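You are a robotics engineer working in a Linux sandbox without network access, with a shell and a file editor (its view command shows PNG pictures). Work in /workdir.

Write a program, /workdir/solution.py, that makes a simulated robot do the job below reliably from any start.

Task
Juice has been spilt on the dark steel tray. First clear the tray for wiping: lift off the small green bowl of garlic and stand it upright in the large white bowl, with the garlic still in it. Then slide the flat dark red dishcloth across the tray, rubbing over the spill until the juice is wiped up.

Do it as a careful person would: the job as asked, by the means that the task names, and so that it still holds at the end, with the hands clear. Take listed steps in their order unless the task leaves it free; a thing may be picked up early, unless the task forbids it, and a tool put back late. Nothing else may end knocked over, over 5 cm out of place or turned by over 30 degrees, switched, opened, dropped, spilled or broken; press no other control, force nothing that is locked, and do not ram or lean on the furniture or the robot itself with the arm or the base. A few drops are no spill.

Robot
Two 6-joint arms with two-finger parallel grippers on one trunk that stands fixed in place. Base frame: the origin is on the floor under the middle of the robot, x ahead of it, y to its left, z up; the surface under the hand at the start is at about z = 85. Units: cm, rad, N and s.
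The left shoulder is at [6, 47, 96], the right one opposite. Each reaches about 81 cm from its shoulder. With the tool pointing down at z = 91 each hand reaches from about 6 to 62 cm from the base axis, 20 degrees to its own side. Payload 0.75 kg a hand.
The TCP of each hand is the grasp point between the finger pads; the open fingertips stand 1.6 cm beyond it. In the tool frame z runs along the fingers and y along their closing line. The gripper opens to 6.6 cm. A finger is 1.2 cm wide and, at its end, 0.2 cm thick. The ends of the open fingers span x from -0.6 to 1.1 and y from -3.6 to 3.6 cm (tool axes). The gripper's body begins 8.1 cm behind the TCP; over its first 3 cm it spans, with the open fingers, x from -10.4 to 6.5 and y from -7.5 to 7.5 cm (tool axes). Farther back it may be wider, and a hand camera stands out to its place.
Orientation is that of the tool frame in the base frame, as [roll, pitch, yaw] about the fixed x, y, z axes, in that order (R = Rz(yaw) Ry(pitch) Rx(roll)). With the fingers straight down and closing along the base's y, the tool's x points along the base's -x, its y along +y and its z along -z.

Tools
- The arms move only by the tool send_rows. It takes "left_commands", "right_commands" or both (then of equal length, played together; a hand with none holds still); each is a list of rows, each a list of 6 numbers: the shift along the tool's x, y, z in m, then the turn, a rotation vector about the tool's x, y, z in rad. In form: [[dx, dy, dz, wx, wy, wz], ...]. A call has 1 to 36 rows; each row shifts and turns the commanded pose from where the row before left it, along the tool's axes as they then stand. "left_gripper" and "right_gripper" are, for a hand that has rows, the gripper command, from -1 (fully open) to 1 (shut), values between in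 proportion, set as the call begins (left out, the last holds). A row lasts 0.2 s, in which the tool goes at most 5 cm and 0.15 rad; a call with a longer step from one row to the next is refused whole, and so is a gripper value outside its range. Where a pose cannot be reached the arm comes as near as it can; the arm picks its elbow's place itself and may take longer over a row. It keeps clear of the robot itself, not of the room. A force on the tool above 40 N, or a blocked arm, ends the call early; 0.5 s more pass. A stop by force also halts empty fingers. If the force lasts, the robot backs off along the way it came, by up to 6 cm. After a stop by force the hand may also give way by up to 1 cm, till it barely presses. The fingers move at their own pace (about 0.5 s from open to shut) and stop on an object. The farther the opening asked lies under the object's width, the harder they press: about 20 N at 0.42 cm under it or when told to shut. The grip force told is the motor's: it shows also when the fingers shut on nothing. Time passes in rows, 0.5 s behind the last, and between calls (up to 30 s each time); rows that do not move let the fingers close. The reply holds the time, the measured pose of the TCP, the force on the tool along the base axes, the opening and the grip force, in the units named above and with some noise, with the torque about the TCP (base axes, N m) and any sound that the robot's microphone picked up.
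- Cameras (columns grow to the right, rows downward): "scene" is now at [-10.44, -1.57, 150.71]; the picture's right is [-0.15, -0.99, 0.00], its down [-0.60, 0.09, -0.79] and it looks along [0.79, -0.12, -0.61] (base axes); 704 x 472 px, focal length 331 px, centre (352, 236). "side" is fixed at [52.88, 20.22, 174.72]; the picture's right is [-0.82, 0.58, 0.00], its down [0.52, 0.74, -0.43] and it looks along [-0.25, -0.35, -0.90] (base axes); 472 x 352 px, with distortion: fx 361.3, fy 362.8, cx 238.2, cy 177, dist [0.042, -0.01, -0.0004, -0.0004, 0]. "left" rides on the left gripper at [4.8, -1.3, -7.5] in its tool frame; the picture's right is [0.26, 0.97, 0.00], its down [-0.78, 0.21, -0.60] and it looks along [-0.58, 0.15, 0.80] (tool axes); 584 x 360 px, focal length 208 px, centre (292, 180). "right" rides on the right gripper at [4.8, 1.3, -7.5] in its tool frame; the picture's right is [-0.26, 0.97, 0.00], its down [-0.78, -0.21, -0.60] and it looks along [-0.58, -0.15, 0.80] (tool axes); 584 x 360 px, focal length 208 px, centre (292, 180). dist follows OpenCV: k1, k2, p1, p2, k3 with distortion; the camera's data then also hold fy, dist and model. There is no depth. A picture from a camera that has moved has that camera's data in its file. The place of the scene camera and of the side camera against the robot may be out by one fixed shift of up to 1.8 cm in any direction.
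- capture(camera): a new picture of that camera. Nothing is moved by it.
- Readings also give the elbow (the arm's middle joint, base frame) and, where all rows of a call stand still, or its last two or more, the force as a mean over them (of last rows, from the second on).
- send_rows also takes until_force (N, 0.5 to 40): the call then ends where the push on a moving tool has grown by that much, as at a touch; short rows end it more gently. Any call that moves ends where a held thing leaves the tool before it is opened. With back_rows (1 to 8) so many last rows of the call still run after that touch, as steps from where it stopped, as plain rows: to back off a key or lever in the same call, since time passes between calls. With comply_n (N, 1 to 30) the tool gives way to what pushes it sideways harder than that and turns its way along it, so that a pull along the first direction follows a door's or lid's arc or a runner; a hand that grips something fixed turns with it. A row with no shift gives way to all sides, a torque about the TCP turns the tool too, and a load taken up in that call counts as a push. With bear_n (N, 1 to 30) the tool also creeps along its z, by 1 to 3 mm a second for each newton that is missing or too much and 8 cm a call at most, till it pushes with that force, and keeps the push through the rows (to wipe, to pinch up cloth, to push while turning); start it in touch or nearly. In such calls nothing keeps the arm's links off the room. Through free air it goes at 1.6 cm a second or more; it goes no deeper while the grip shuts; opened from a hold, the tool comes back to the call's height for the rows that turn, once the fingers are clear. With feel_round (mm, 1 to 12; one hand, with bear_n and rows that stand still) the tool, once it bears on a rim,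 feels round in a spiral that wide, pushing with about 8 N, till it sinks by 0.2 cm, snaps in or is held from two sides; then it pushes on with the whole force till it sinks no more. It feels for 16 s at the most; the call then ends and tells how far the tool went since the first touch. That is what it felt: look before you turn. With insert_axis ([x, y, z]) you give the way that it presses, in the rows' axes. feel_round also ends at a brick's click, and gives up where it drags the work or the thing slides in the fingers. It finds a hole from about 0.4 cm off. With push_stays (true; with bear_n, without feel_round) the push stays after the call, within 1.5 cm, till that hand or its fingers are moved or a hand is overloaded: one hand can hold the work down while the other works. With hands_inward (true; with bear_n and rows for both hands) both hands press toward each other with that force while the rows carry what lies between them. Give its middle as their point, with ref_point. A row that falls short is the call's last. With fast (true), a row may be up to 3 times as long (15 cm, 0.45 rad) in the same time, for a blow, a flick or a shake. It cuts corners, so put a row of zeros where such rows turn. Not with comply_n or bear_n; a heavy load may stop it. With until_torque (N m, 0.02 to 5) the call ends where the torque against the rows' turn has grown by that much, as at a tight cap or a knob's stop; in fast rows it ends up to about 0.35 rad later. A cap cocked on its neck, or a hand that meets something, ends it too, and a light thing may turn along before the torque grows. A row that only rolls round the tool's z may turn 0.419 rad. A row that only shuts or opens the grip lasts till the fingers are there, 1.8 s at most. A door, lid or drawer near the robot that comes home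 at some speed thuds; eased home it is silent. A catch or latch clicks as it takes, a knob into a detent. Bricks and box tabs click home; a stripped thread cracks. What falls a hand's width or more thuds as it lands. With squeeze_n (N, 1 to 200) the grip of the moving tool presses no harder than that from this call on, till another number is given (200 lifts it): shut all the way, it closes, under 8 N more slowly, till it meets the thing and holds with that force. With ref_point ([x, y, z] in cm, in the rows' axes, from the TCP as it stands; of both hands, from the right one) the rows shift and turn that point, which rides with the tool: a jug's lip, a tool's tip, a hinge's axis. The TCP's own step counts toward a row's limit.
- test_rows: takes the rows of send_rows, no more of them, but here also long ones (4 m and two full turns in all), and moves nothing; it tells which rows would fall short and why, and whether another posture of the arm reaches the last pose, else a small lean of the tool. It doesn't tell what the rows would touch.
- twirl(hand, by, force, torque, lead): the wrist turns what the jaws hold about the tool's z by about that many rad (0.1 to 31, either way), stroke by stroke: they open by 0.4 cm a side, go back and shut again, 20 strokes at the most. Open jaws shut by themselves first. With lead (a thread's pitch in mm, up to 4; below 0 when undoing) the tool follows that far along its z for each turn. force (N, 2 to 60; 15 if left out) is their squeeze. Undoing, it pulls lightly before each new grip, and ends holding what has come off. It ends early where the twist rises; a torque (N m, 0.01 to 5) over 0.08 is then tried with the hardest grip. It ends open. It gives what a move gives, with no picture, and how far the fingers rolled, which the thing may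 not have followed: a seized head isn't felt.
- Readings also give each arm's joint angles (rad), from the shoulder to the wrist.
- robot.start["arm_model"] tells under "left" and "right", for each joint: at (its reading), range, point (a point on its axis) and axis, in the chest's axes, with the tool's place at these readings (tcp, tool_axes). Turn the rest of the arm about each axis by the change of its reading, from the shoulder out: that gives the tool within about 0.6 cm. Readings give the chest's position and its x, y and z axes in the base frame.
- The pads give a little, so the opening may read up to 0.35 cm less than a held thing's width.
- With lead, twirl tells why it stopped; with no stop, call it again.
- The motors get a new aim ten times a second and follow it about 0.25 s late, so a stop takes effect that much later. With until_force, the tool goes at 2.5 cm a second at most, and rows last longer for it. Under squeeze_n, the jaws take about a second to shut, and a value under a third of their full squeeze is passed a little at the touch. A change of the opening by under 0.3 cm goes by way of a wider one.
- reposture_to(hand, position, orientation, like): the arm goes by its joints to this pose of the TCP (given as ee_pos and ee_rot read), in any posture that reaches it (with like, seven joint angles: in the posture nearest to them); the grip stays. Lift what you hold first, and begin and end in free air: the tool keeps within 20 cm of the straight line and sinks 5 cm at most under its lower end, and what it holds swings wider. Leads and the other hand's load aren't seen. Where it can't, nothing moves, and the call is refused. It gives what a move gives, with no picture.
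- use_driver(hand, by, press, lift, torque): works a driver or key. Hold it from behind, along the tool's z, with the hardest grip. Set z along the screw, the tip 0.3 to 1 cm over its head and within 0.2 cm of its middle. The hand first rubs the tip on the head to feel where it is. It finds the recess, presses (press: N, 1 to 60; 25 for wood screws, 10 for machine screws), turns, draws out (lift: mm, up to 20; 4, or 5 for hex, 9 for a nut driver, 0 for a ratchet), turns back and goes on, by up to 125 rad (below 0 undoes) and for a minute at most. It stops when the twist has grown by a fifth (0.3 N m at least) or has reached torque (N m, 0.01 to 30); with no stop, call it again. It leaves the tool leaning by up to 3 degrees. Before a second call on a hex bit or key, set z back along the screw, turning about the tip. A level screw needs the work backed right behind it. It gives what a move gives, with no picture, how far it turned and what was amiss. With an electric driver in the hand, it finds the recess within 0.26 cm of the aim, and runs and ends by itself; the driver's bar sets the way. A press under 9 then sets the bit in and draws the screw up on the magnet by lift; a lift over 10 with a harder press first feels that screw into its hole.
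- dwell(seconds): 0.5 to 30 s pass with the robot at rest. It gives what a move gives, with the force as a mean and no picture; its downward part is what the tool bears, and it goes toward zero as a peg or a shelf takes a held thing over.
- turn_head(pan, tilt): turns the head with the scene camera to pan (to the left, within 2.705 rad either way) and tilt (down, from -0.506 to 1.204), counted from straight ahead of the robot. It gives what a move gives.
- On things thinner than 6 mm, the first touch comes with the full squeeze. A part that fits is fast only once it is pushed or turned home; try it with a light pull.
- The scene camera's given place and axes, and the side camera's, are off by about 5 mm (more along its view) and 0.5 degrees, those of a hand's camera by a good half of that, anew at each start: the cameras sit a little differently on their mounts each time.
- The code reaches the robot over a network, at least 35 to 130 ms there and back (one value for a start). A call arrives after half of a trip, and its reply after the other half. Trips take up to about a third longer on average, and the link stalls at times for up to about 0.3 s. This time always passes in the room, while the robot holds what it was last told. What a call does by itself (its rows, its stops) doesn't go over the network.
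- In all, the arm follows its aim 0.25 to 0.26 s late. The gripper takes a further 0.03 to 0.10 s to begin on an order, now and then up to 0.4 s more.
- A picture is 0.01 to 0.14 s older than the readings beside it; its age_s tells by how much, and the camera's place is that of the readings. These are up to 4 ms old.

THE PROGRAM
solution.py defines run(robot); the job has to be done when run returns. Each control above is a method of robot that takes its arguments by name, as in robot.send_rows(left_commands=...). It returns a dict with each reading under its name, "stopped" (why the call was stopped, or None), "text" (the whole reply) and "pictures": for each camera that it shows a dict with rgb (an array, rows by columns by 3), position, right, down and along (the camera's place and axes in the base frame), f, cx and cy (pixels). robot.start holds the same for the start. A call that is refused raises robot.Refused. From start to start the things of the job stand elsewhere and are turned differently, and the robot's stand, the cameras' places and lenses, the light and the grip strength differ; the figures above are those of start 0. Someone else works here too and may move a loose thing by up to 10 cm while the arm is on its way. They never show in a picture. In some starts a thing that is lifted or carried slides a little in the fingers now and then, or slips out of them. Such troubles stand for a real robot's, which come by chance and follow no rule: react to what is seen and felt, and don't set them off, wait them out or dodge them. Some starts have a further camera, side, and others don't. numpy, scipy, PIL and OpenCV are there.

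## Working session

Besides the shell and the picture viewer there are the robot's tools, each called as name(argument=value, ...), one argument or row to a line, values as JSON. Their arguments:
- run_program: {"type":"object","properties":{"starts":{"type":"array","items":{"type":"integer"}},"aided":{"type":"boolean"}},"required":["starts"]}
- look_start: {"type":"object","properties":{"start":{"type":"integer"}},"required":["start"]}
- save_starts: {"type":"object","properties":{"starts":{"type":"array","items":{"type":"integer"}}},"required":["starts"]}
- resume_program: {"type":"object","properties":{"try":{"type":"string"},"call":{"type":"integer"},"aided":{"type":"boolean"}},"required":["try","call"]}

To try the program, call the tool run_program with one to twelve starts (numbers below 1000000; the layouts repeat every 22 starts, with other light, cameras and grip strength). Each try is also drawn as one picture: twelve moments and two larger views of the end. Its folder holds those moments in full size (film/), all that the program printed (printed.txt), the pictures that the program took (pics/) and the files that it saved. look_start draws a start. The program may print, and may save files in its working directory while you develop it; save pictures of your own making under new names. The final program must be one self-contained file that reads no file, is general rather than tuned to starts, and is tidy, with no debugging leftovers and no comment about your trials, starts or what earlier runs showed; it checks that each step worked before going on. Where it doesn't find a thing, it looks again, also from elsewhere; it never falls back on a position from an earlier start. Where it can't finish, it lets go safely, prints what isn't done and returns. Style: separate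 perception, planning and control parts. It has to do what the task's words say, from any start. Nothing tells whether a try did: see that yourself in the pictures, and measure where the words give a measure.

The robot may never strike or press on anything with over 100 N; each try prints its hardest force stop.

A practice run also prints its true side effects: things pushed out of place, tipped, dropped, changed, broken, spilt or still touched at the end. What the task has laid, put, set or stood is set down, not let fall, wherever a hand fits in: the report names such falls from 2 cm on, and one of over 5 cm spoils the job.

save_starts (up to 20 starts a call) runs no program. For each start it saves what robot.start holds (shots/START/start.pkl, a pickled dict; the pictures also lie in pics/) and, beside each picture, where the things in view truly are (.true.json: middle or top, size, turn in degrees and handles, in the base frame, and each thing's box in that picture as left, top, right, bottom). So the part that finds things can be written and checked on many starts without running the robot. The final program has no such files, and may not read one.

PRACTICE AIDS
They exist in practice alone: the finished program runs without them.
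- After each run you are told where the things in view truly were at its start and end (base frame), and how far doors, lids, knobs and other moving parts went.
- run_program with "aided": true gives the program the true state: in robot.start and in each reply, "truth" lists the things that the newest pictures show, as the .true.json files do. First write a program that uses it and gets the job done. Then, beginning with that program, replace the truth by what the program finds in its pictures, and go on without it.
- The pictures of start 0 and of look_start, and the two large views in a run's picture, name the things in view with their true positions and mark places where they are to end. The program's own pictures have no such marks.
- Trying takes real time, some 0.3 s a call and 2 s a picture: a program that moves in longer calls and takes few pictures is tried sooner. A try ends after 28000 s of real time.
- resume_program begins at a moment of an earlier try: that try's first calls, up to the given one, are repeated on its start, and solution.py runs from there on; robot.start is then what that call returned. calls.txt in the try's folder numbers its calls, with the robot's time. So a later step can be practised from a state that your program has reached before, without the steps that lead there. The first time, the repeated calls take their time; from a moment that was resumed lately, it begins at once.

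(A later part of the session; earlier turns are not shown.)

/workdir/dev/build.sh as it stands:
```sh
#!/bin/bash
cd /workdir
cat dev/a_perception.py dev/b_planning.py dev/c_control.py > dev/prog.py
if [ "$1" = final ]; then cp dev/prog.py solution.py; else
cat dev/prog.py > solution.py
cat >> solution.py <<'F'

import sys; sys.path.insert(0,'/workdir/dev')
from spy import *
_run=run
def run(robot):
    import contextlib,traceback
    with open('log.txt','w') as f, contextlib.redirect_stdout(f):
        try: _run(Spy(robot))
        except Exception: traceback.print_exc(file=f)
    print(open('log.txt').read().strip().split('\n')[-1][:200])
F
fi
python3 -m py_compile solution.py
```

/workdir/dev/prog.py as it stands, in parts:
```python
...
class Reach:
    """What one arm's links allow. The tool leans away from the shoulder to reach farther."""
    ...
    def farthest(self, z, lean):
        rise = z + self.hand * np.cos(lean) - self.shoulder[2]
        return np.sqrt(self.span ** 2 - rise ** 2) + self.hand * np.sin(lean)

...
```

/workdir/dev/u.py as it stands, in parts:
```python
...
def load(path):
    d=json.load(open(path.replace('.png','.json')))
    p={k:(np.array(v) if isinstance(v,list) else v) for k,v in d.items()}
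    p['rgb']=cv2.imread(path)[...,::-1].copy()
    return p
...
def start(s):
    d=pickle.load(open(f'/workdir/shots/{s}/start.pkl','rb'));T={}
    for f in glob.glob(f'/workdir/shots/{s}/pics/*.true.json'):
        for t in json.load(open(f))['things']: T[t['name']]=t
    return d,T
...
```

```bash
cd /workdir; for s in 11 16 14; do echo == $s; grep -E "^ \*|Starting|left the|force|Done" runs/014_start$s/log.txt | cut -c1-170 | head -70; done; cat dev/ends.py dev/u.py dev/pics.py
```

```text
== 11
 * scene Rim[63.2  6.2 90.7] n[-0. -0.  1.] s0.38 Rim[ 55.3 -26.5  93.6] n[0. 0. 1.] s0.42
 * look Rim[61.23  6.16 90.66] n[0.05 0.01 1.  ] s0.86 lean 28.17
 * look Rim[61.65  6.24 90.93] n[0. 0. 1.] s0.82 lean 28.17
 * shift [-1.55  0.05  0.  ] relay [60.52  2.3 ]
 * garlic 0.95
 * look Rim[61.72  6.27 90.97] n[ 0. -0.  1.] s0.78 lean 24.16
 * look Rim[61.77  6.33 90.97] n[-0. -0.  1.] s0.71 lean 24.73
 * pinch error [0.14 0.06 0.03]
 * held Rim[0.91 5.27 0.48] n[-0.02  0.23 -0.97] s0.65 base Rim[60.9   7.76 93.28] n[-0.13  0.08  0.99] s0.65 tilt 8.91
 * overlap 2.35
 * held Rim[0.88 5.26 0.48] n[-0.02  0.23 -0.97] s0.62 base Rim[59.    9.07 94.24] n[-0.01  0.01  1.  ] s0.62 tilt 0.70
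 * overlap 2.34
 * held Rim[0.9  5.31 0.49] n[-0.03  0.23 -0.97] s0.64 base Rim[58.41  3.21 95.88] n[-0.14  0.12  0.98] s0.64 tilt 10.77
31 l 11 t 35.2 [53.75, 5.52, 90.59] F [1.4, -1.2, -1.4] w 0.42 20.0 q4 0.902 stopped in row 2 (left hand): the force on the tool changed by as much as was asked; the comm
32 l 10 t 36.3 [53.68, 5.52, 90.41] F [4.8, -3.9, 1.3] w 0.42 19.6 q4 0.908 stopped in row 2 (left hand): the force on the tool changed by as much as was asked; the comma
33 l 10 t 37.4 [53.66, 5.53, 90.17] F [10.2, -7.5, 1.6] w 0.42 20.2 q4 0.916 stopped in row 3 (left hand): the force on the tool changed by as much as was asked; the comm
 * scene Rim[58.24  2.47 90.7 ] n[-0.  0.  1.] s0.42 Rim[ 53.8 -26.5  93.6] n[0. 0. 1.] s0.43
 * look Rim[57.51  2.03 91.14] n[-0.03 -0.01  1.  ] s0.72 lean 32.76
 * look Rim[57.26  1.94 90.9 ] n[0.01 0.   1.  ] s0.70 lean 32.76
 * shift [-2.54 -0.48  0.  ] relay None
 * garlic 0.95
 * look Rim[57.22  2.03 90.87] n[0. 0. 1.] s0.57 lean 29.89
 * look Rim[57.17  2.12 90.87] n[0.   0.01 1.  ] s0.47 lean 29.89
 * pinch error [ 0.2   0.23 -0.01]
 * held Rim[1.03 4.95 0.6 ] n[ 0.03  0.28 -0.96] s0.38 base Rim[55.18  1.43 93.26] n[-0.16 -0.11  0.98] s0.38 tilt 11.11
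 * overlap 2.47
 * held Rim[1.06 5.01 0.49] n[ 0.04  0.28 -0.96] s0.36 base Rim[52.47 -1.12 93.64] n[0.03 0.03 1.  ] s0.36 tilt 2.07
 * overlap 2.64
 * sight Rim[ 52.81 -26.82  93.6 ] n[0. 0. 1.] s0.27 Rim[52.14 -0.97 93.64] n[0.01 0.02 1.  ] s0.27
 * held Rim[0.96 4.92 0.55] n[ 0.03  0.29 -0.96] s0.36 base Rim[ 53.96 -26.51 100.29] n[0.09 0.02 1.  ] s0.36 tilt 5.42
 * sight Rim[ 53.24 -26.67  93.6 ] n[0. 0. 1.] s0.33 Rim[ 53.78 -27.2  100.32] n[0.08 0.04 1.  ] s0.27
 * held Rim[1.04 4.97 0.46] n[ 0.02  0.31 -0.95] s0.35 base Rim[ 54.24 -25.56  95.65] n[0.07 0.01 1.  ] s0.35 tilt 3.99
67 r 11 t 77.6 [50.5, -28.35, 90.25] F [-4.6, -1.4, -2.7] w 0.36 20.2 q4 1.672 stopped in row 10 (right hand): the force on the tool changed by as much as was asked; the 
 * scene Rim[ 54.43 -25.1   90.7 ] n[-0.  0.  1.] s0.46 Rim[ 52.9 -25.8  93.6] n[0. 0. 1.] s0.42
 * look Rim[ 54.55 -25.71  91.2 ] n[0.01 0.01 1.  ] s0.69 lean 19.00
 * shift [-1.9  -0.55  0.  ] relay None
 * garlic 0.90
 * juice 42.69 Rect[54.8 14.5] [32.5 38.5] 0 Rect[46.   2.3] [12. 13.] 0
 * cloth Rect[45.98  3.46] [12.08 12.73] -2
 * cloth Rect[46.33  3.25] [12.12 12.75] -2
 * pressing [46.35  3.4  87.5 ] 19.58
 * cloth share 0.99
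 * cloth share 0.99
 * cloth share 1.00
 * juice 0.00 Rect[54.8 14.5] [32.5 38.5] 0 Rect[46.6  3.7] [13.2 12.6] 0
 * cloth Rect[46.79  4.75] [12.26 12.64] -1
 * cloth Rect[47.17  4.58] [12.26 12.66] -1
 * pressing [47.13  4.38 87.49] 19.58
 * cloth share 0.99
 * cloth share 0.99
 * cloth share 0.99
 * juice 0.00 Rect[54.8 14.5] [32.5 38.5] 0 Rect[46.9  3.7] [13.  12.6] 0
Done True
== 16
 * scene Rim[63.48  4.75 90.7 ] n[-0.  0.  1.] s0.52 Rim[ 52.2 -27.9  93.6] n[0. 0. 1.] s0.48
 * look Rim[61.97  4.96 90.83] n[0.02 0.03 1.  ] s0.82 lean 31.04
 * look Rim[62.12  5.21 90.79] n[0. 0. 1.] s0.80 lean 31.04
 * shift [-1.37  0.46  0.  ] relay [60.47  0.2 ]
 * garlic 0.94
 * look Rim[62.    5.08 90.66] n[-0. -0.  1.] s0.73 lean 27.02
 * look Rim[61.92  5.05 90.67] n[-0.   -0.01  1.  ] s0.72 lean 27.02
 * pinch error [-0.13  0.08 -0.11]
 * held Rim[0.53 5.53 0.45] n[-0.02  0.25 -0.97] s0.55 base Rim[61.14  6.26 93.02] n[-0.15  0.1   0.98] s0.55 tilt 10.42
 * overlap 2.56
 * held Rim[0.56 5.54 0.38] n[-0.01  0.25 -0.97] s0.56 base Rim[58.47  8.22 93.93] n[ 0.03 -0.01  1.  ] s0.56 tilt 1.51
 * overlap 2.66
 * held Rim[0.49 5.49 0.41] n[-0.02  0.25 -0.97] s0.55 base Rim[58.39  1.67 95.61] n[-0.14  0.12  0.98] s0.55 tilt 10.81
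31 l 11 t 34.3 [54.3, 4.05, 89.05] F [-5.1, 5.2, -2.2] w 0.34 33.1 q4 0.935 stopped in row 9 (left hand): the force on the tool changed by as much as was asked; the comma
 * scene Rim[58.68  0.56 90.7 ] n[0. 0. 1.] s0.80 Rim[ 50.8 -27.5  93.6] n[0. 0. 1.] s0.48
 * look Rim[57.94  0.62 90.75] n[-0.01  0.01  1.  ] s0.67 lean 29.88
 * look Rim[57.84  0.68 90.7 ] n[-0.  0.  1.] s0.67 lean 29.88
 * shift [-2.21  0.58  0.  ] relay None
 * garlic 0.95
 * look Rim[57.7   0.76 90.67] n[-0.  0.  1.] s0.60 lean 28.17
 * look Rim[57.69  0.78 90.61] n[-0.01 -0.01  1.  ] s0.38 lean 28.17
 * pinch error [-0.05  0.14  0.11]
 * held Rim[0.41 5.13 0.74] n[ 0.04  0.27 -0.96] s0.43 base Rim[56.05  0.02 92.67] n[-0.14 -0.09  0.99] s0.43 tilt 9.53
 * overlap 2.33
 * held Rim[0.43 5.16 0.52] n[ 0.04  0.29 -0.96] s0.43 base Rim[53.72 -2.54 93.57] n[0.04 0.03 1.  ] s0.43 tilt 2.96
 * overlap 2.64
 * sight Rim[ 49.86 -27.38  93.6 ] n[0. 0. 1.] s0.31 Rim[53.96 -2.27 93.55] n[ 0.06 -0.    1.  ] s0.33
 * held Rim[0.34 5.08 0.59] n[ 0.03  0.29 -0.96] s0.39 base Rim[ 50.76 -27.28 100.26] n[0.09 0.02 1.  ] s0.39 tilt 5.35
 * sight Rim[ 49.72 -27.54  93.6 ] n[0. 0. 1.] s0.39 Rim[ 50.2  -27.63 100.32] n[0.08 0.   1.  ] s0.28
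 * held Rim[ 0.01  4.58 -0.26] n[-0.07  0.34 -0.94] s0.43 base Rim[ 50.83 -27.52  96.13] n[ 0.14 -0.05  0.99] s0.43 tilt 8.61
65 r 10 t 73.6 [47.39, -28.46, 90.21] F [-5.5, -2.9, -2.9] w 0.42 32.8 q4 1.833 stopped in row 7 (right hand): the force on the tool changed by as much as was asked; the 
 * scene Rim[ 52.16 -26.55  90.7 ] n[0. 0. 1.] s0.53 Rim[ 49.6 -26.9  93.6] n[0. 0. 1.] s0.45
 * look Rim[ 51.98 -26.66  91.09] n[0.01 0.   1.  ] s0.75 lean 19.00
 * shift [-2.07  0.57  0.  ] relay None
 * garlic 0.92
 * juice 42.00 Rect[55.1 13.6] [32.5 38.5] 0 Rect[46.2  2. ] [12.  12.8] 0
 * cloth Rect[46.85  2.1 ] [12.2  12.94] 3
 * cloth Rect[47.05  1.7 ] [12.  12.8] 0
 * pressing [47.22  1.49 87.76] 23.02
 * cloth share 0.99
 * cloth share 0.99
 * cloth share 1.00
 * juice 0.00 Rect[55.1 13.6] [32.5 38.5] 0 Rect[46.5  2.7] [12.6 12.6] 0
 * cloth Rect[47.4   2.65] [12.29 12.81] 2
 * cloth Rect[47.51  2.47] [12.22 12.67] 2
 * pressing [47.94  2.15 87.75] 23.02
 * cloth share 1.00
 * cloth share 0.99
 * cloth share 1.00
 * juice 0.00 Rect[55.1 13.6] [32.5 38.5] 0 Rect[47.05  2.88] [12.53 12.57] -1
Done True
== 14
 * scene Rim[57.9   6.34 90.7 ] n[-0.  0.  1.] s0.36 Rim[ 40.3 -23.9  93.6] n[0. 0. 1.] s0.48
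 * look Rim[55.84  5.58 90.67] n[-0.07  0.05  1.  ] s0.72 lean 40.78
 * look Rim[55.31  5.94 90.65] n[-0. -0.  1.] s0.73 lean 40.78
 * shift [-2.59 -0.4   0.  ] relay None
 * garlic 0.92
 * look Rim[55.56  5.84 90.61] n[-0. -0.  1.] s0.63 lean 33.90
 * look Rim[55.61  5.81 90.56] n[-0.01  0.    1.  ] s0.53 lean 34.47
 * pinch error [-0.25  0.16  0.01]
 * held Rim[0.41 5.07 0.56] n[ 0.07  0.28 -0.96] s0.42 base Rim[53.66  4.83 93.03] n[-0.23 -0.15  0.96] s0.42 tilt 15.91
 * overlap 2.57
Starting the step again: the green bowl has left the fingers.
 * scene Rim[50.29  1.9  90.7 ] n[-0.  0.  1.] s0.36 Rim[ 37.7 -24.3  93.6] n[0. 0. 1.] s0.48
 * look Rim[50.98  1.63 90.67] n[0.01 0.   1.  ] s0.75 lean 19.00
 * shift [-1.91 -0.68  0.  ] relay None
 * garlic 0.93
 * look Rim[50.89  1.63 90.6 ] n[0. 0. 1.] s0.57 lean 19.00
 * look Rim[50.94  1.62 90.54] n[-0.  0.  1.] s0.44 lean 19.00
 * pinch error [ 0.08  0.18 -0.08]
 * held Rim[0.41 5.01 0.25] n[ 0.01  0.29 -0.96] s0.42 base Rim[49.49  0.6  92.44] n[-0.    0.02  1.  ] s0.42 tilt 0.89
 * overlap 2.89
 * held Rim[0.4  5.04 0.38] n[ 0.02  0.28 -0.96] s0.41 base Rim[49.61  0.62 95.67] n[0.02 0.03 1.  ] s0.41 tilt 1.83
 * overlap 2.72
 * sight Rim[ 38.19 -24.97  93.6 ] n[0. 0. 1.] s0.46 Rim[49.65  0.69 95.66] n[0.02 0.02 1.  ] s0.33
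 * held Rim[0.43 5.04 0.28] n[ 0.02  0.3  -0.96] s0.41 base Rim[ 39.08 -24.25 101.88] n[0.06 0.04 1.  ] s0.41 tilt 4.24
 * sight Rim[ 38.34 -24.54  93.6 ] n[0. 0. 1.] s0.33 Rim[ 38.56 -24.51 101.92] n[0.06 0.03 1.  ] s0.25
 * held Rim[0.37 5.   0.19] n[-0.    0.3  -0.95] s0.40 base Rim[ 39.78 -23.73  95.99] n[0.05 0.01 1.  ] s0.40 tilt 3.06
56 r 11 t 60.2 [36.17, -26.58, 89.96] F [-1.5, 0.4, -2.7] w 0.29 33.3 q4 2.166 stopped in row 9 (right hand): the force on the tool changed by as much as was asked; the c
 * scene Rim[ 40.22 -23.57  90.7 ] n[-0.  0.  1.] s0.47 Rim[ 38.3 -24.   93.6] n[0. 0. 1.] s0.46
 * look Rim[ 40.12 -23.6   91.01] n[0.01 0.   1.  ] s0.78 lean 19.00
 * shift [-1.53 -0.51  0.  ] relay None
 * garlic 0.90
 * juice 45.94 Rect[50.  14.2] [32.5 38.5] 0 Rect[40.82  2.14] [11.92 13.09] -3
 * cloth Rect[41.56  2.41] [12.47 12.71] -14
 * cloth Rect[41.46  2.32] [12.37 12.6 ] -15
 * pressing [41.55  2.35 87.73] 15.00
 * cloth share 1.00
 * cloth share 1.00
 * cloth share 1.00
 * juice 0.00 Rect[50.  14.2] [32.5 38.5] 0 Rect[41.92  4.1 ] [12.82 12.61] -3
 * cloth Rect[43.05  4.23] [12.6  12.67] -13
 * cloth Rect[43.06  4.13] [12.49 12.57] -14
 * pressing [42.94  4.06 87.71] 15.00
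 * cloth share 1.00
 * cloth share 1.00
 * cloth share 1.00
 * juice 0.00 Rect[50.  14.2] [32.5 38.5] 0 Rect[42.49  4.01] [12.68 12.56] -2
Done True
"""end state of runs from the side camera (or scene): python3 dev/ends.py RUNPREFIX"""
import sys;sys.path.insert(0,'/workdir/dev')
from u import *
ims=[]
ds=[d for a in sys.argv[1:] for d in sorted(glob.glob(f'/workdir/runs/{a}*'),key=lambda d:int(d.split('start')[-1]))]
for d in ds:
    fs=[f for f in sorted(glob.glob(d+'/pics/*_side.png')) if '000_' not in f] or sorted(glob.glob(d+'/pics/*_scene.png'))
    im=gam(ortho(load(fs[-1]),86,17,75,-44,35,0.18),0.7).copy()
    cv2.putText(im,d.split('/')[-1],(5,315),0,0.5,(255,0,255),1);ims.append(im)
grid(ims,3,'/workdir/viz/a.png')
import json,cv2,numpy as np,pickle,glob,os
def load(path):
    d=json.load(open(path.replace('.png','.json')))
    p={k:(np.array(v) if isinstance(v,list) else v) for k,v in d.items()}
    p['rgb']=cv2.imread(path)[...,::-1].copy()
    return p
def proj(p,X):
    d=np.asarray(X,float)-p['position']
    z=d@p['along']; x=d@p['right']/z; y=d@p['down']/z
    if 'dist' in p:
        k1,k2,p1,p2,k3=p['dist']; r2=x*x+y*y; k=1+k1*r2+k2*r2*r2+k3*r2**3
        x,y=x*k+2*p1*x*y+p2*(r2+2*x*x),y*k+p1*(r2+2*y*y)+2*p2*x*y
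    return np.stack([p['cx']+p['f']*x,p['cy']+p.get('fy',p['f'])*y],-1)
def circ(c,r,n=48):
    a=np.linspace(0,2*np.pi,n,endpoint=False)
    return np.array(c)+r*np.stack([np.cos(a),np.sin(a),0*a],-1)
def dots(im,P,col=(255,0,255),s=1,r=1):
    for u,v in P:
        if np.isfinite(u) and abs(u)<5000 and abs(v)<5000: cv2.circle(im,(int(round((u+.5)*s-.5)),int(round((v+.5)*s-.5))),r,col,-1)
def grid(ims,cols,out):
    h=max(i.shape[0] for i in ims);w=max(i.shape[1] for i in ims)
    ims=[np.pad(i,((0,h-i.shape[0]),(0,w-i.shape[1]),(0,0))) for i in ims]
    while len(ims)%cols: ims.append(ims[0]*0)
    cv2.imwrite(out,np.vstack([np.hstack(ims[i:i+cols]) for i in range(0,len(ims),cols)])[...,::-1])
def ortho(p,z,x0,x1,y0,y1,res=0.1):
    xs=np.arange(x1,x0,-res);ys=np.arange(y1,y0,-res)
    X,Y=np.meshgrid(xs,ys,indexing='ij')
    uv=proj(p,np.stack([X,Y,0*X+z],-1)).astype(np.float32)
    return cv2.remap(p['rgb'],uv[...,0],uv[...,1],cv2.INTER_LINEAR)
def gam(im,g=0.7): return (255*(im/255.)**g).astype(np.uint8)
def start(s):
    d=pickle.load(open(f'/workdir/shots/{s}/start.pkl','rb'));T={}
    for f in glob.glob(f'/workdir/shots/{s}/pics/*.true.json'):
        for t in json.load(open(f))['things']: T[t['name']]=t
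    return d,T
STARTS=[s for s in sorted(int(x) for x in os.listdir('/workdir/shots')) if os.path.exists(f'/workdir/shots/{s}/start.pkl')]
import sys;sys.path.insert(0,'/workdir/dev')
from u import *
d=sys.argv[1];cam=sys.argv[2];cols=int(sys.argv[3]);sel=sys.argv[4:]
ims=[]
for f in sorted(glob.glob(f'{d}/pics/*_{cam}.png')):
    n=os.path.basename(f)[:3]
    if sel and str(int(n)) not in sel: continue
    if not sel and n=='000': continue
    im=cv2.imread(f)[...,::-1].copy();cv2.putText(im,n,(5,20),0,0.7,(255,255,0),2);ims.append(im)
grid(ims,cols,'/workdir/viz/a.png');print(len(ims))
```

```bash
cd /workdir; python3 dev/ends.py 014; sed -n 20,45p runs/014_start14/log.txt | cut -c1-200; sed -n 20,45p runs/012_start1/log.txt | cut -c1-200
```

```text
13 r 2 t 15.4 [51.86, 2.23, 89.47] F [-17.9, -19.2, -1.5] w 2.39 0.1 q4 0.895 
14 r 1 t 17.2 [51.9, 2.23, 89.43] F [2.2, 1.2, 3.3] w 0.76 3.2 q4 0.895 
15 r 1 t 18.0 [51.93, 2.23, 89.39] F [2.0, 0.7, 3.1] w 0.76 3.9 q4 0.895 
16 r 1 t 19.3 [51.83, 2.22, 89.11] F [5.0, 5.2, 3.4] w 0.47 6.9 q4 0.899 
17 r 1 t 20.1 [51.75, 2.13, 88.96] F [-7.0, -7.3, 0.4] w 0.47 9.5 q4 0.901 
18 r 1 t 21.0 [51.75, 2.13, 88.95] F [-9.2, -11.0, 0.3] w 0.47 16.4 q4 0.901 
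19 r 1 t 22.3 [51.75, 2.14, 88.95] F [-8.9, -9.4, -0.2] w 0.41 32.7 q4 0.901 
20 r 5 t 23.9 [50.82, 1.19, 90.83] F [14.5, 16.2, -6.1] w 0.41 33.0 q4 0.935 
21 capture right G[55.1, 4.5, 90.6] tilt 16 yaw -83.0
 * held Rim[0.41 5.07 0.56] n[ 0.07  0.28 -0.96] s0.42 base Rim[53.66  4.83 93.03] n[-0.23 -0.15  0.96] s0.42 tilt 15.91
 * overlap 2.57
22 r 5 t 25.6 [47.43, -3.0, 92.92] F [-0.3, 0.2, -8.0] w 0.0 25.9 q4 0.827 
23 capture right G[51.5, 1.1, 88.0] tilt 0 yaw -78.0
Starting the step again: the green bowl has left the fingers.
24 capture right
25 r 2 t 27.0 [47.36, -3.06, 92.99] F [-0.6, 1.2, -7.1] w 1.49 0.0 q4 0.826 
26 capture right
27 r 6 t 29.0 [46.95, -3.66, 100.91] F [-6.9, -6.5, -7.1] w 1.49 0.1 q4 0.593 
28 r 15 t 32.5 [21.23, -39.8, 113.06] F [5.8, 4.6, 6.4] w 1.49 0.0 q4 1.868 
29 capture scene
30 capture side
 * scene Rim[50.29  1.9  90.7 ] n[-0.  0.  1.] s0.36 Rim[ 37.7 -24.3  93.6] n[0. 0. 1.] s0.48
31 r 17 t 37.0 [44.44, -4.69, 100.87] F [3.1, 1.4, 6.7] w 3.01 0.0 q4 0.997 
32 capture right
 * look Rim[50.98  1.63 90.67] n[0.01 0.   1.  ] s0.75 lean 19.00
 * shift [-1.91 -0.68  0.  ] relay None
16 r 1 t 20.5 [53.42, 0.42, 89.2] F [-9.5, -10.1, 0.2] w 0.33 10.2 q4 0.885 
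17 r 1 t 21.8 [53.43, 0.41, 89.21] F [-8.2, -8.0, 0.5] w 0.33 13.0 q4 0.885 
18 r 1 t 22.6 [53.44, 0.4, 89.19] F [-8.2, -8.6, 0.3] w 0.31 22.3 q4 0.885 
 * shift [ 0.73 -0.97  0.  ]
19 r 5 t 24.2 [52.34, -0.69, 90.64] F [19.9, 18.1, -5.9] w 0.31 22.1 q4 0.932 
20 capture right G[55.2, 4.1, 90.4] tilt 15 yaw -87.0
 * held Rim[0.34 5.03 0.65] n[ 0.    0.27 -0.96] s0.44 base Rim[55.4   2.84 92.66] n[-0.18 -0.19  0.96] s0.44 tilt 15.23
21 r 5 t 25.9 [48.79, -4.6, 93.7] F [-1.5, 0.2, -9.5] w 0.33 21.7 q4 0.801 
22 capture right G[51.5, -0.1, 88.6] tilt 13 yaw -88.0
 * held Rim[0.39 4.56 3.7 ] n[ 0.02  0.48 -0.88] s0.46 base Rim[52.27 -0.53 91.25] n[0.17 0.18 0.97] s0.46 tilt 14.13
23 capture scene
 * sight Rim[ 49.33 -26.17  93.6 ] n[0. 0. 1.] s0.28 Rim[52.18 -0.57 91.28] n[0.15 0.17 0.97] s0.28
24 r 6 t 27.6 [48.77, -6.78, 98.28] F [-18.6, -18.2, -6.2] w 0.0 17.5 q4 0.887 stopped in row 5 (right hand): the held thing left the tool; the commanded pose is now the measured one
Trying again: the right arm's move ended early: stopped in row 5 (right hand): the held thing left the tool; the commanded pose is now the measured one.
25 capture right G[50.4, -2.0, 88.1] tilt 1 yaw -89.0 C[41.3, 2.0, 86.0] tilt None yaw None
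26 capture scene
27 capture side
28 r 2 t 29.0 [48.83, -6.64, 98.29] F [-11.2, -12.3, -5.0] w 2.0 0.1 q4 0.869 
29 r 7 t 31.0 [47.39, -7.98, 105.73] F [-0.8, -0.5, -8.0] w 2.0 0.1 q4 0.62 
30 r 13 t 34.2 [21.42, -39.46, 112.84] F [6.9, 5.0, 7.0] w 2.0 0.1 q4 1.871 
31 capture scene
32 capture side
 * scene Rim[50.99 -2.56 90.7 ] n[0. 0. 1.] s0.36 Rim[ 49.4 -26.1  93.6] n[0. 0. 1.] s0.46
33 r 16 t 38.4 [44.63, -8.68, 100.71] F [2.3, 1.6, 6.4] w 4.2 0.1 q4 1.189 
34 capture right
 * look 11.00 Rim[51.08 -3.24 90.58] n[-0.    0.03  1.  ] s0.77 lean 19.00
```

View /workdir/viz/a.png

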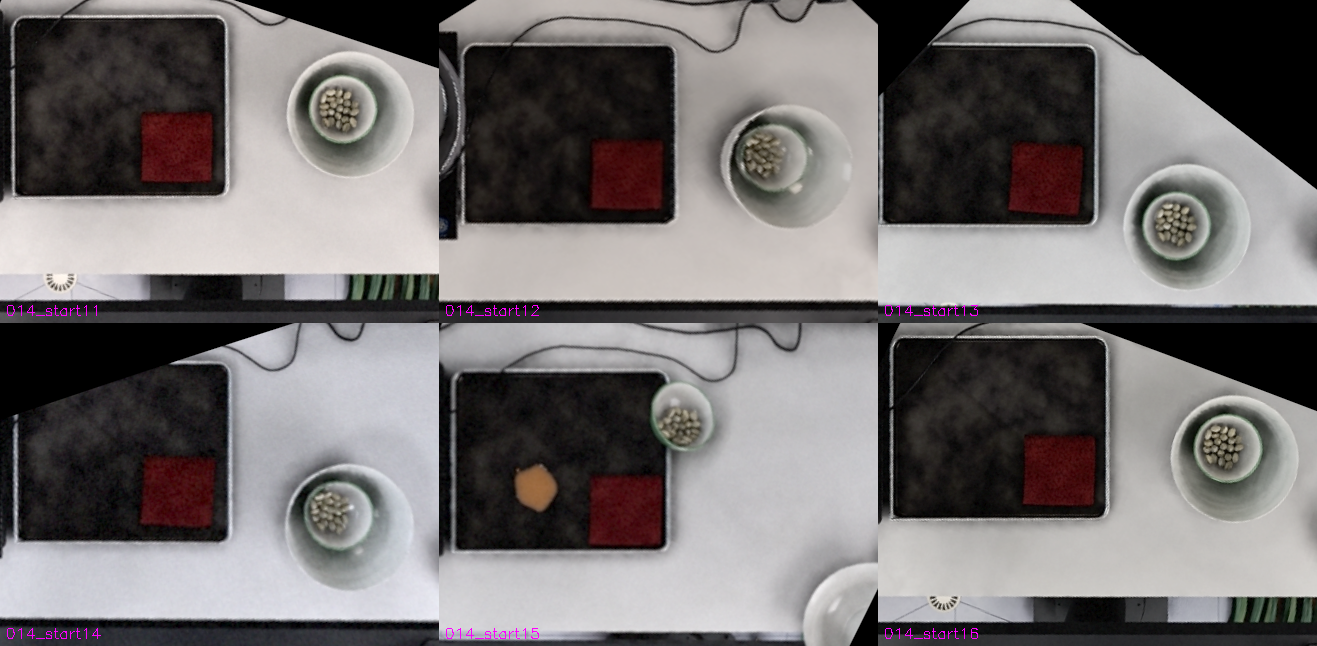

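```bash
cd /workdir; ls runs/014_start15; cat runs/014_start15/printed.txt | head; python3 - <<'E'
import sys;sys.path.insert(0,'dev')
from u import *
import prog
d,T=start(0)
m=d['arm_model']['right']
print({k:m[k] for k in m if k in('range','at')})
r=prog.Reach(d,'right');print(r.shoulder,r.hand,r.span)
for l in (-19,0,10,19,30,42,54): print(l,[round(r.farthest(z,np.radians(l)),1) for z in (90,95,101,106)])
print(d.keys())
for s in range(22):
    d,T=start(s);print(s,T['large white bowl']['centre'],T['green bowl']['centre'])
print([ (k,v.get('centre'),v.get('size')) for k,v in T.items()])
E
```

```text
calls.txt
film
film.png
log.txt
pics
printed.txt
solution.py
<run_path>.Setback: the white bowl is not to be seen
{'at': [0.87109, 0.1021, 0.0, 1.35158, 0.0014, 1.6989, 0.86917], 'range': [[-3.05433, 3.05433], [-1.81514, 1.22173], [0.0, 0.0], [0.03491, 3.10669], [-3.05433, 3.05433], [-1.8326, 2.19911], [-3.05433, 3.05433]]}
[  6.01 -47.    95.99] 19.97112665825341 56.91524394652543
-19 [np.float64(48.9), np.float64(47.5), np.float64(45.2), np.float64(42.5)]
0 [np.float64(55.2), np.float64(53.7), np.float64(51.1), np.float64(48.4)]
10 [np.float64(58.7), np.float64(57.2), np.float64(54.8), np.float64(52.0)]
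19 [np.float64(61.9), np.float64(60.5), np.float64(58.2), np.float64(55.5)]
30 [np.float64(65.8), np.float64(64.5), np.float64(62.3), np.float64(59.9)]
42 [np.float64(69.6), np.float64(68.6), np.float64(66.7), np.float64(64.6)]
54 [np.float64(72.8), np.float64(72.0), np.float64(70.6), np.float64(68.8)]
dict_keys(['stopped', 'text', 'clock', 'left_ee_pos', 'left_ee_rot', 'left_force', 'left_torque', 'left_width', 'left_grip_force', 'left_joint angles', 'left_elbow', 'right_ee_pos', 'right_ee_rot', 'right_force', 'right_torque', 'right_width', 'right_grip_force', 'right_joint angles', 'right_elbow', 'chest position', 'chest axes', 'head pan, tilt', 'pictures', 'arm_model'])
0 [41.4, -28.7, 89.3] [56.5, 5.1, 88.0]
1 [49.5, -24.6, 89.3] [56.5, 5.1, 88.0]
2 [28.4, -28.3, 89.3] [56.5, 5.1, 88.0]
3 [49.3, -30.3, 89.3] [56.5, 0.1, 88.0]
4 [47.5, -29.7, 89.3] [56.5, 5.1, 88.0]
5 [46.1, -29.6, 89.3] [56.5, 5.1, 88.0]
6 [43.1, -26.7, 89.3] [56.5, 5.1, 88.0]
7 [36.3, -25.3, 89.3] [56.5, 5.1, 88.0]
8 [47.8, -28.1, 89.3] [61.5, 5.1, 88.0]
9 [46.5, -26.5, 89.3] [56.5, 5.1, 88.0]
10 [49.3, -19.9, 89.3] [56.5, 5.1, 88.0]
11 [54.1, -26.6, 89.3] [61.5, 5.1, 88.0]
12 [45.7, -22.1, 89.3] [56.5, 5.1, 88.0]
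13 [35.0, -21.8, 89.3] [56.5, 5.1, 88.0]
14 [39.1, -24.7, 89.3] [56.5, 5.1, 88.0]
15 [39.6, -22.4, 89.3] [56.5, 5.1, 88.0]
16 [50.5, -27.2, 89.3] [61.5, 5.1, 88.0]
17 [49.8, -23.2, 89.3] [56.5, 5.1, 88.0]
18 [32.5, -26.6, 89.3] [56.5, 5.1, 88.0]
19 [41.3, -27.1, 89.3] [56.5, 5.1, 88.0]
20 [40.2, -21.8, 89.3] [56.5, 5.1, 88.0]
21 [44.0, -27.2, 89.3] [56.5, 0.1, 88.0]
[('green bowl', [56.5, 0.1, 88.0], [11.6, 11.3, 5.3]), ('mince bowl', None, [8.5, 8.5]), ('dark red dishcloth', [41.7, -3.2, 86.0], None), ('large white bowl', [44.0, -27.2, 89.3], [21.0, 20.5, 8.6]), ('cooker power key', [35.3, 31.4, 91.0], None), ('cooker more key', [35.3, 34.7, 91.0], None), ('dark steel tray', [50.5, 8.1, 85.8], [38.5, 32.5, 1.6]), ('cooker less key', [35.3, 37.8, 91.0], None), ('chopper cord', [57.8, 17.8, 95.5], None), ('brown bowl', [29.5, -55.5, 87.6], [11.6, 11.3, 5.3]), ('steel stock pot', [55.5, 42.4, 100.5], [27.5, 27.5, 19.0]), ('black induction cooker', [50.7, 42.3, 88.0], [28.0, 36.0, 6.0])]
```

```bash
cd /workdir; cat > dev/spy.py <<'E'
"""development only: logs every call, with the truth where given; can let the bowl go in mid-carry to practise recovery"""
import numpy as np,sys,json,os
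np.set_printoptions(precision=2,suppress=True,linewidth=200)
def log(*a): print(' *',*[(f'Rim{x.centre} n{x.normal} s{x.support:.2f}' if type(x).__name__=='Rim' else f'Rect{x.centre} {x.half*2} {np.degrees(x.yaw):.0f}' if type(x).__name__=='Rectangle' else (f'{x:.2f}' if isinstance(x,float) else x)) for x in a])
def DEBUG_SIDE(robot):
    if 'side' in robot.start['pictures']: robot.capture(camera='side')
WHITE=[(41.4,-28.7),(49.5,-24.6),(28.4,-28.3),(49.3,-30.3),(47.5,-29.7),(46.1,-29.6),(43.1,-26.7),(36.3,-25.3),(47.8,-28.1),(46.5,-26.5),(49.3,-19.9),(54.1,-26.6),(45.7,-22.1),(35,-21.8),(39.1,-24.7),(39.6,-22.4),(50.5,-27.2),(49.8,-23.2),(32.5,-26.6),(41.3,-27.1),(40.2,-21.8),(44,-27.2)]
class Done(BaseException): pass
class Spy:
    def __init__(s,robot):
        s._r=robot;s.start=robot.start;s.Refused=robot.Refused;s.n=0;s.last={};s.prev=robot.start;s.drop=None;s.sighted=False
        s.cfg=json.load(open('/workdir/dev/drop.json')) if os.path.exists('/workdir/dev/drop.json') else {}
        for t in robot.start.get('truth',[]):
            if t['name']=='large white bowl':
                lay=int(np.argmin(np.linalg.norm(np.array(WHITE)-t['centre'][:2],axis=1)));s.drop=s.cfg.get(str(lay));print('layout',lay,'drop',s.drop)
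    def __getattr__(s,name):
        f=getattr(s._r,name)
        def call(**kw):
            holding=s.prev['right_grip_force']>8 and s.prev['right_width']>0.12
            if name=='capture' and kw['camera']=='scene' and holding: s.sighted=True
            if name=='send_rows' and s.drop and s.sighted and holding and 'right_commands' in kw:
                rows=kw['right_commands'];k=max(1,int(round(s.drop*len(rows))));s.drop=None
                f(right_commands=rows[:k]);f(right_commands=[[0]*6]*2,right_gripper=0.62);r=f(right_commands=[[0]*6],right_gripper=1.0);s.n+=2
                r=dict(r,stopped='let go for practice')
                if s.cfg.get('only'):
                    s._r.dwell(seconds=1.0);c=s._r.capture(camera='right');DEBUG_SIDE(s._r)
                    print('DROP from',r['right_ee_pos'],[(t['centre'],t.get('tilt')) for t in c['truth'] if t['name'] in('green bowl','large white bowl')]);raise Done()
            else: r=f(**kw)
            s.n+=1
            if 'right_width' in r: s.prev=r
            if name=='send_rows':
                for h in('left','right'):
                    if h+'_commands' in kw:
                        print(s.n,h[0],len(kw[h+'_commands']),'t',r['clock'],r[h+'_ee_pos'],'F',r[h+'_force'],'w',r[h+'_width'],r[h+'_grip_force'],'q4',r[h+'_joint angles'][3],(r['stopped'] or '')[:110],*[l for l in r['text'].split('\n') if 'sound' in l or 'heard' in l or 'thud' in l or 'out of reach' in l])
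            elif name=='capture':
                out=[]
                for t in r.get('truth',[]):
                    k={'green bowl':'G','large white bowl':'W','dark red dishcloth':'C','dark steel tray':'T'}.get(t['name'])
                    if k:
                        v=(t['centre'],t.get('tilt'),t.get('yaw'))
                        if s.last.get(k)!=v: out.append(f'{k}{v[0]} tilt {v[1]} yaw {v[2]}');s.last[k]=v
                print(s.n,'capture',kw['camera'],*out)
            return r
        return call
E
sed -i 's/        except Exception: traceback.print_exc(file=f)/        except Done: pass\n        except Exception: traceback.print_exc(file=f)/' dev/build.sh
echo '{"only":true,"0":0.3,"1":0.4,"2":0.5,"4":0.5,"5":0.6,"6":0.7,"7":0.8,"9":0.9,"10":0.6,"12":0.75}' > dev/drop.json; dev/build.sh; tail -12 solution.py
```

```text
    print("Done", job.has_garlic)

import sys; sys.path.insert(0,'/workdir/dev')
from spy import *
_run=run
def run(robot):
    import contextlib,traceback
    with open('log.txt','w') as f, contextlib.redirect_stdout(f):
        try: _run(Spy(robot))
        except Done: pass
        except Exception: traceback.print_exc(file=f)
    print(open('log.txt').read().strip().split('\n')[-1][:200])
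```

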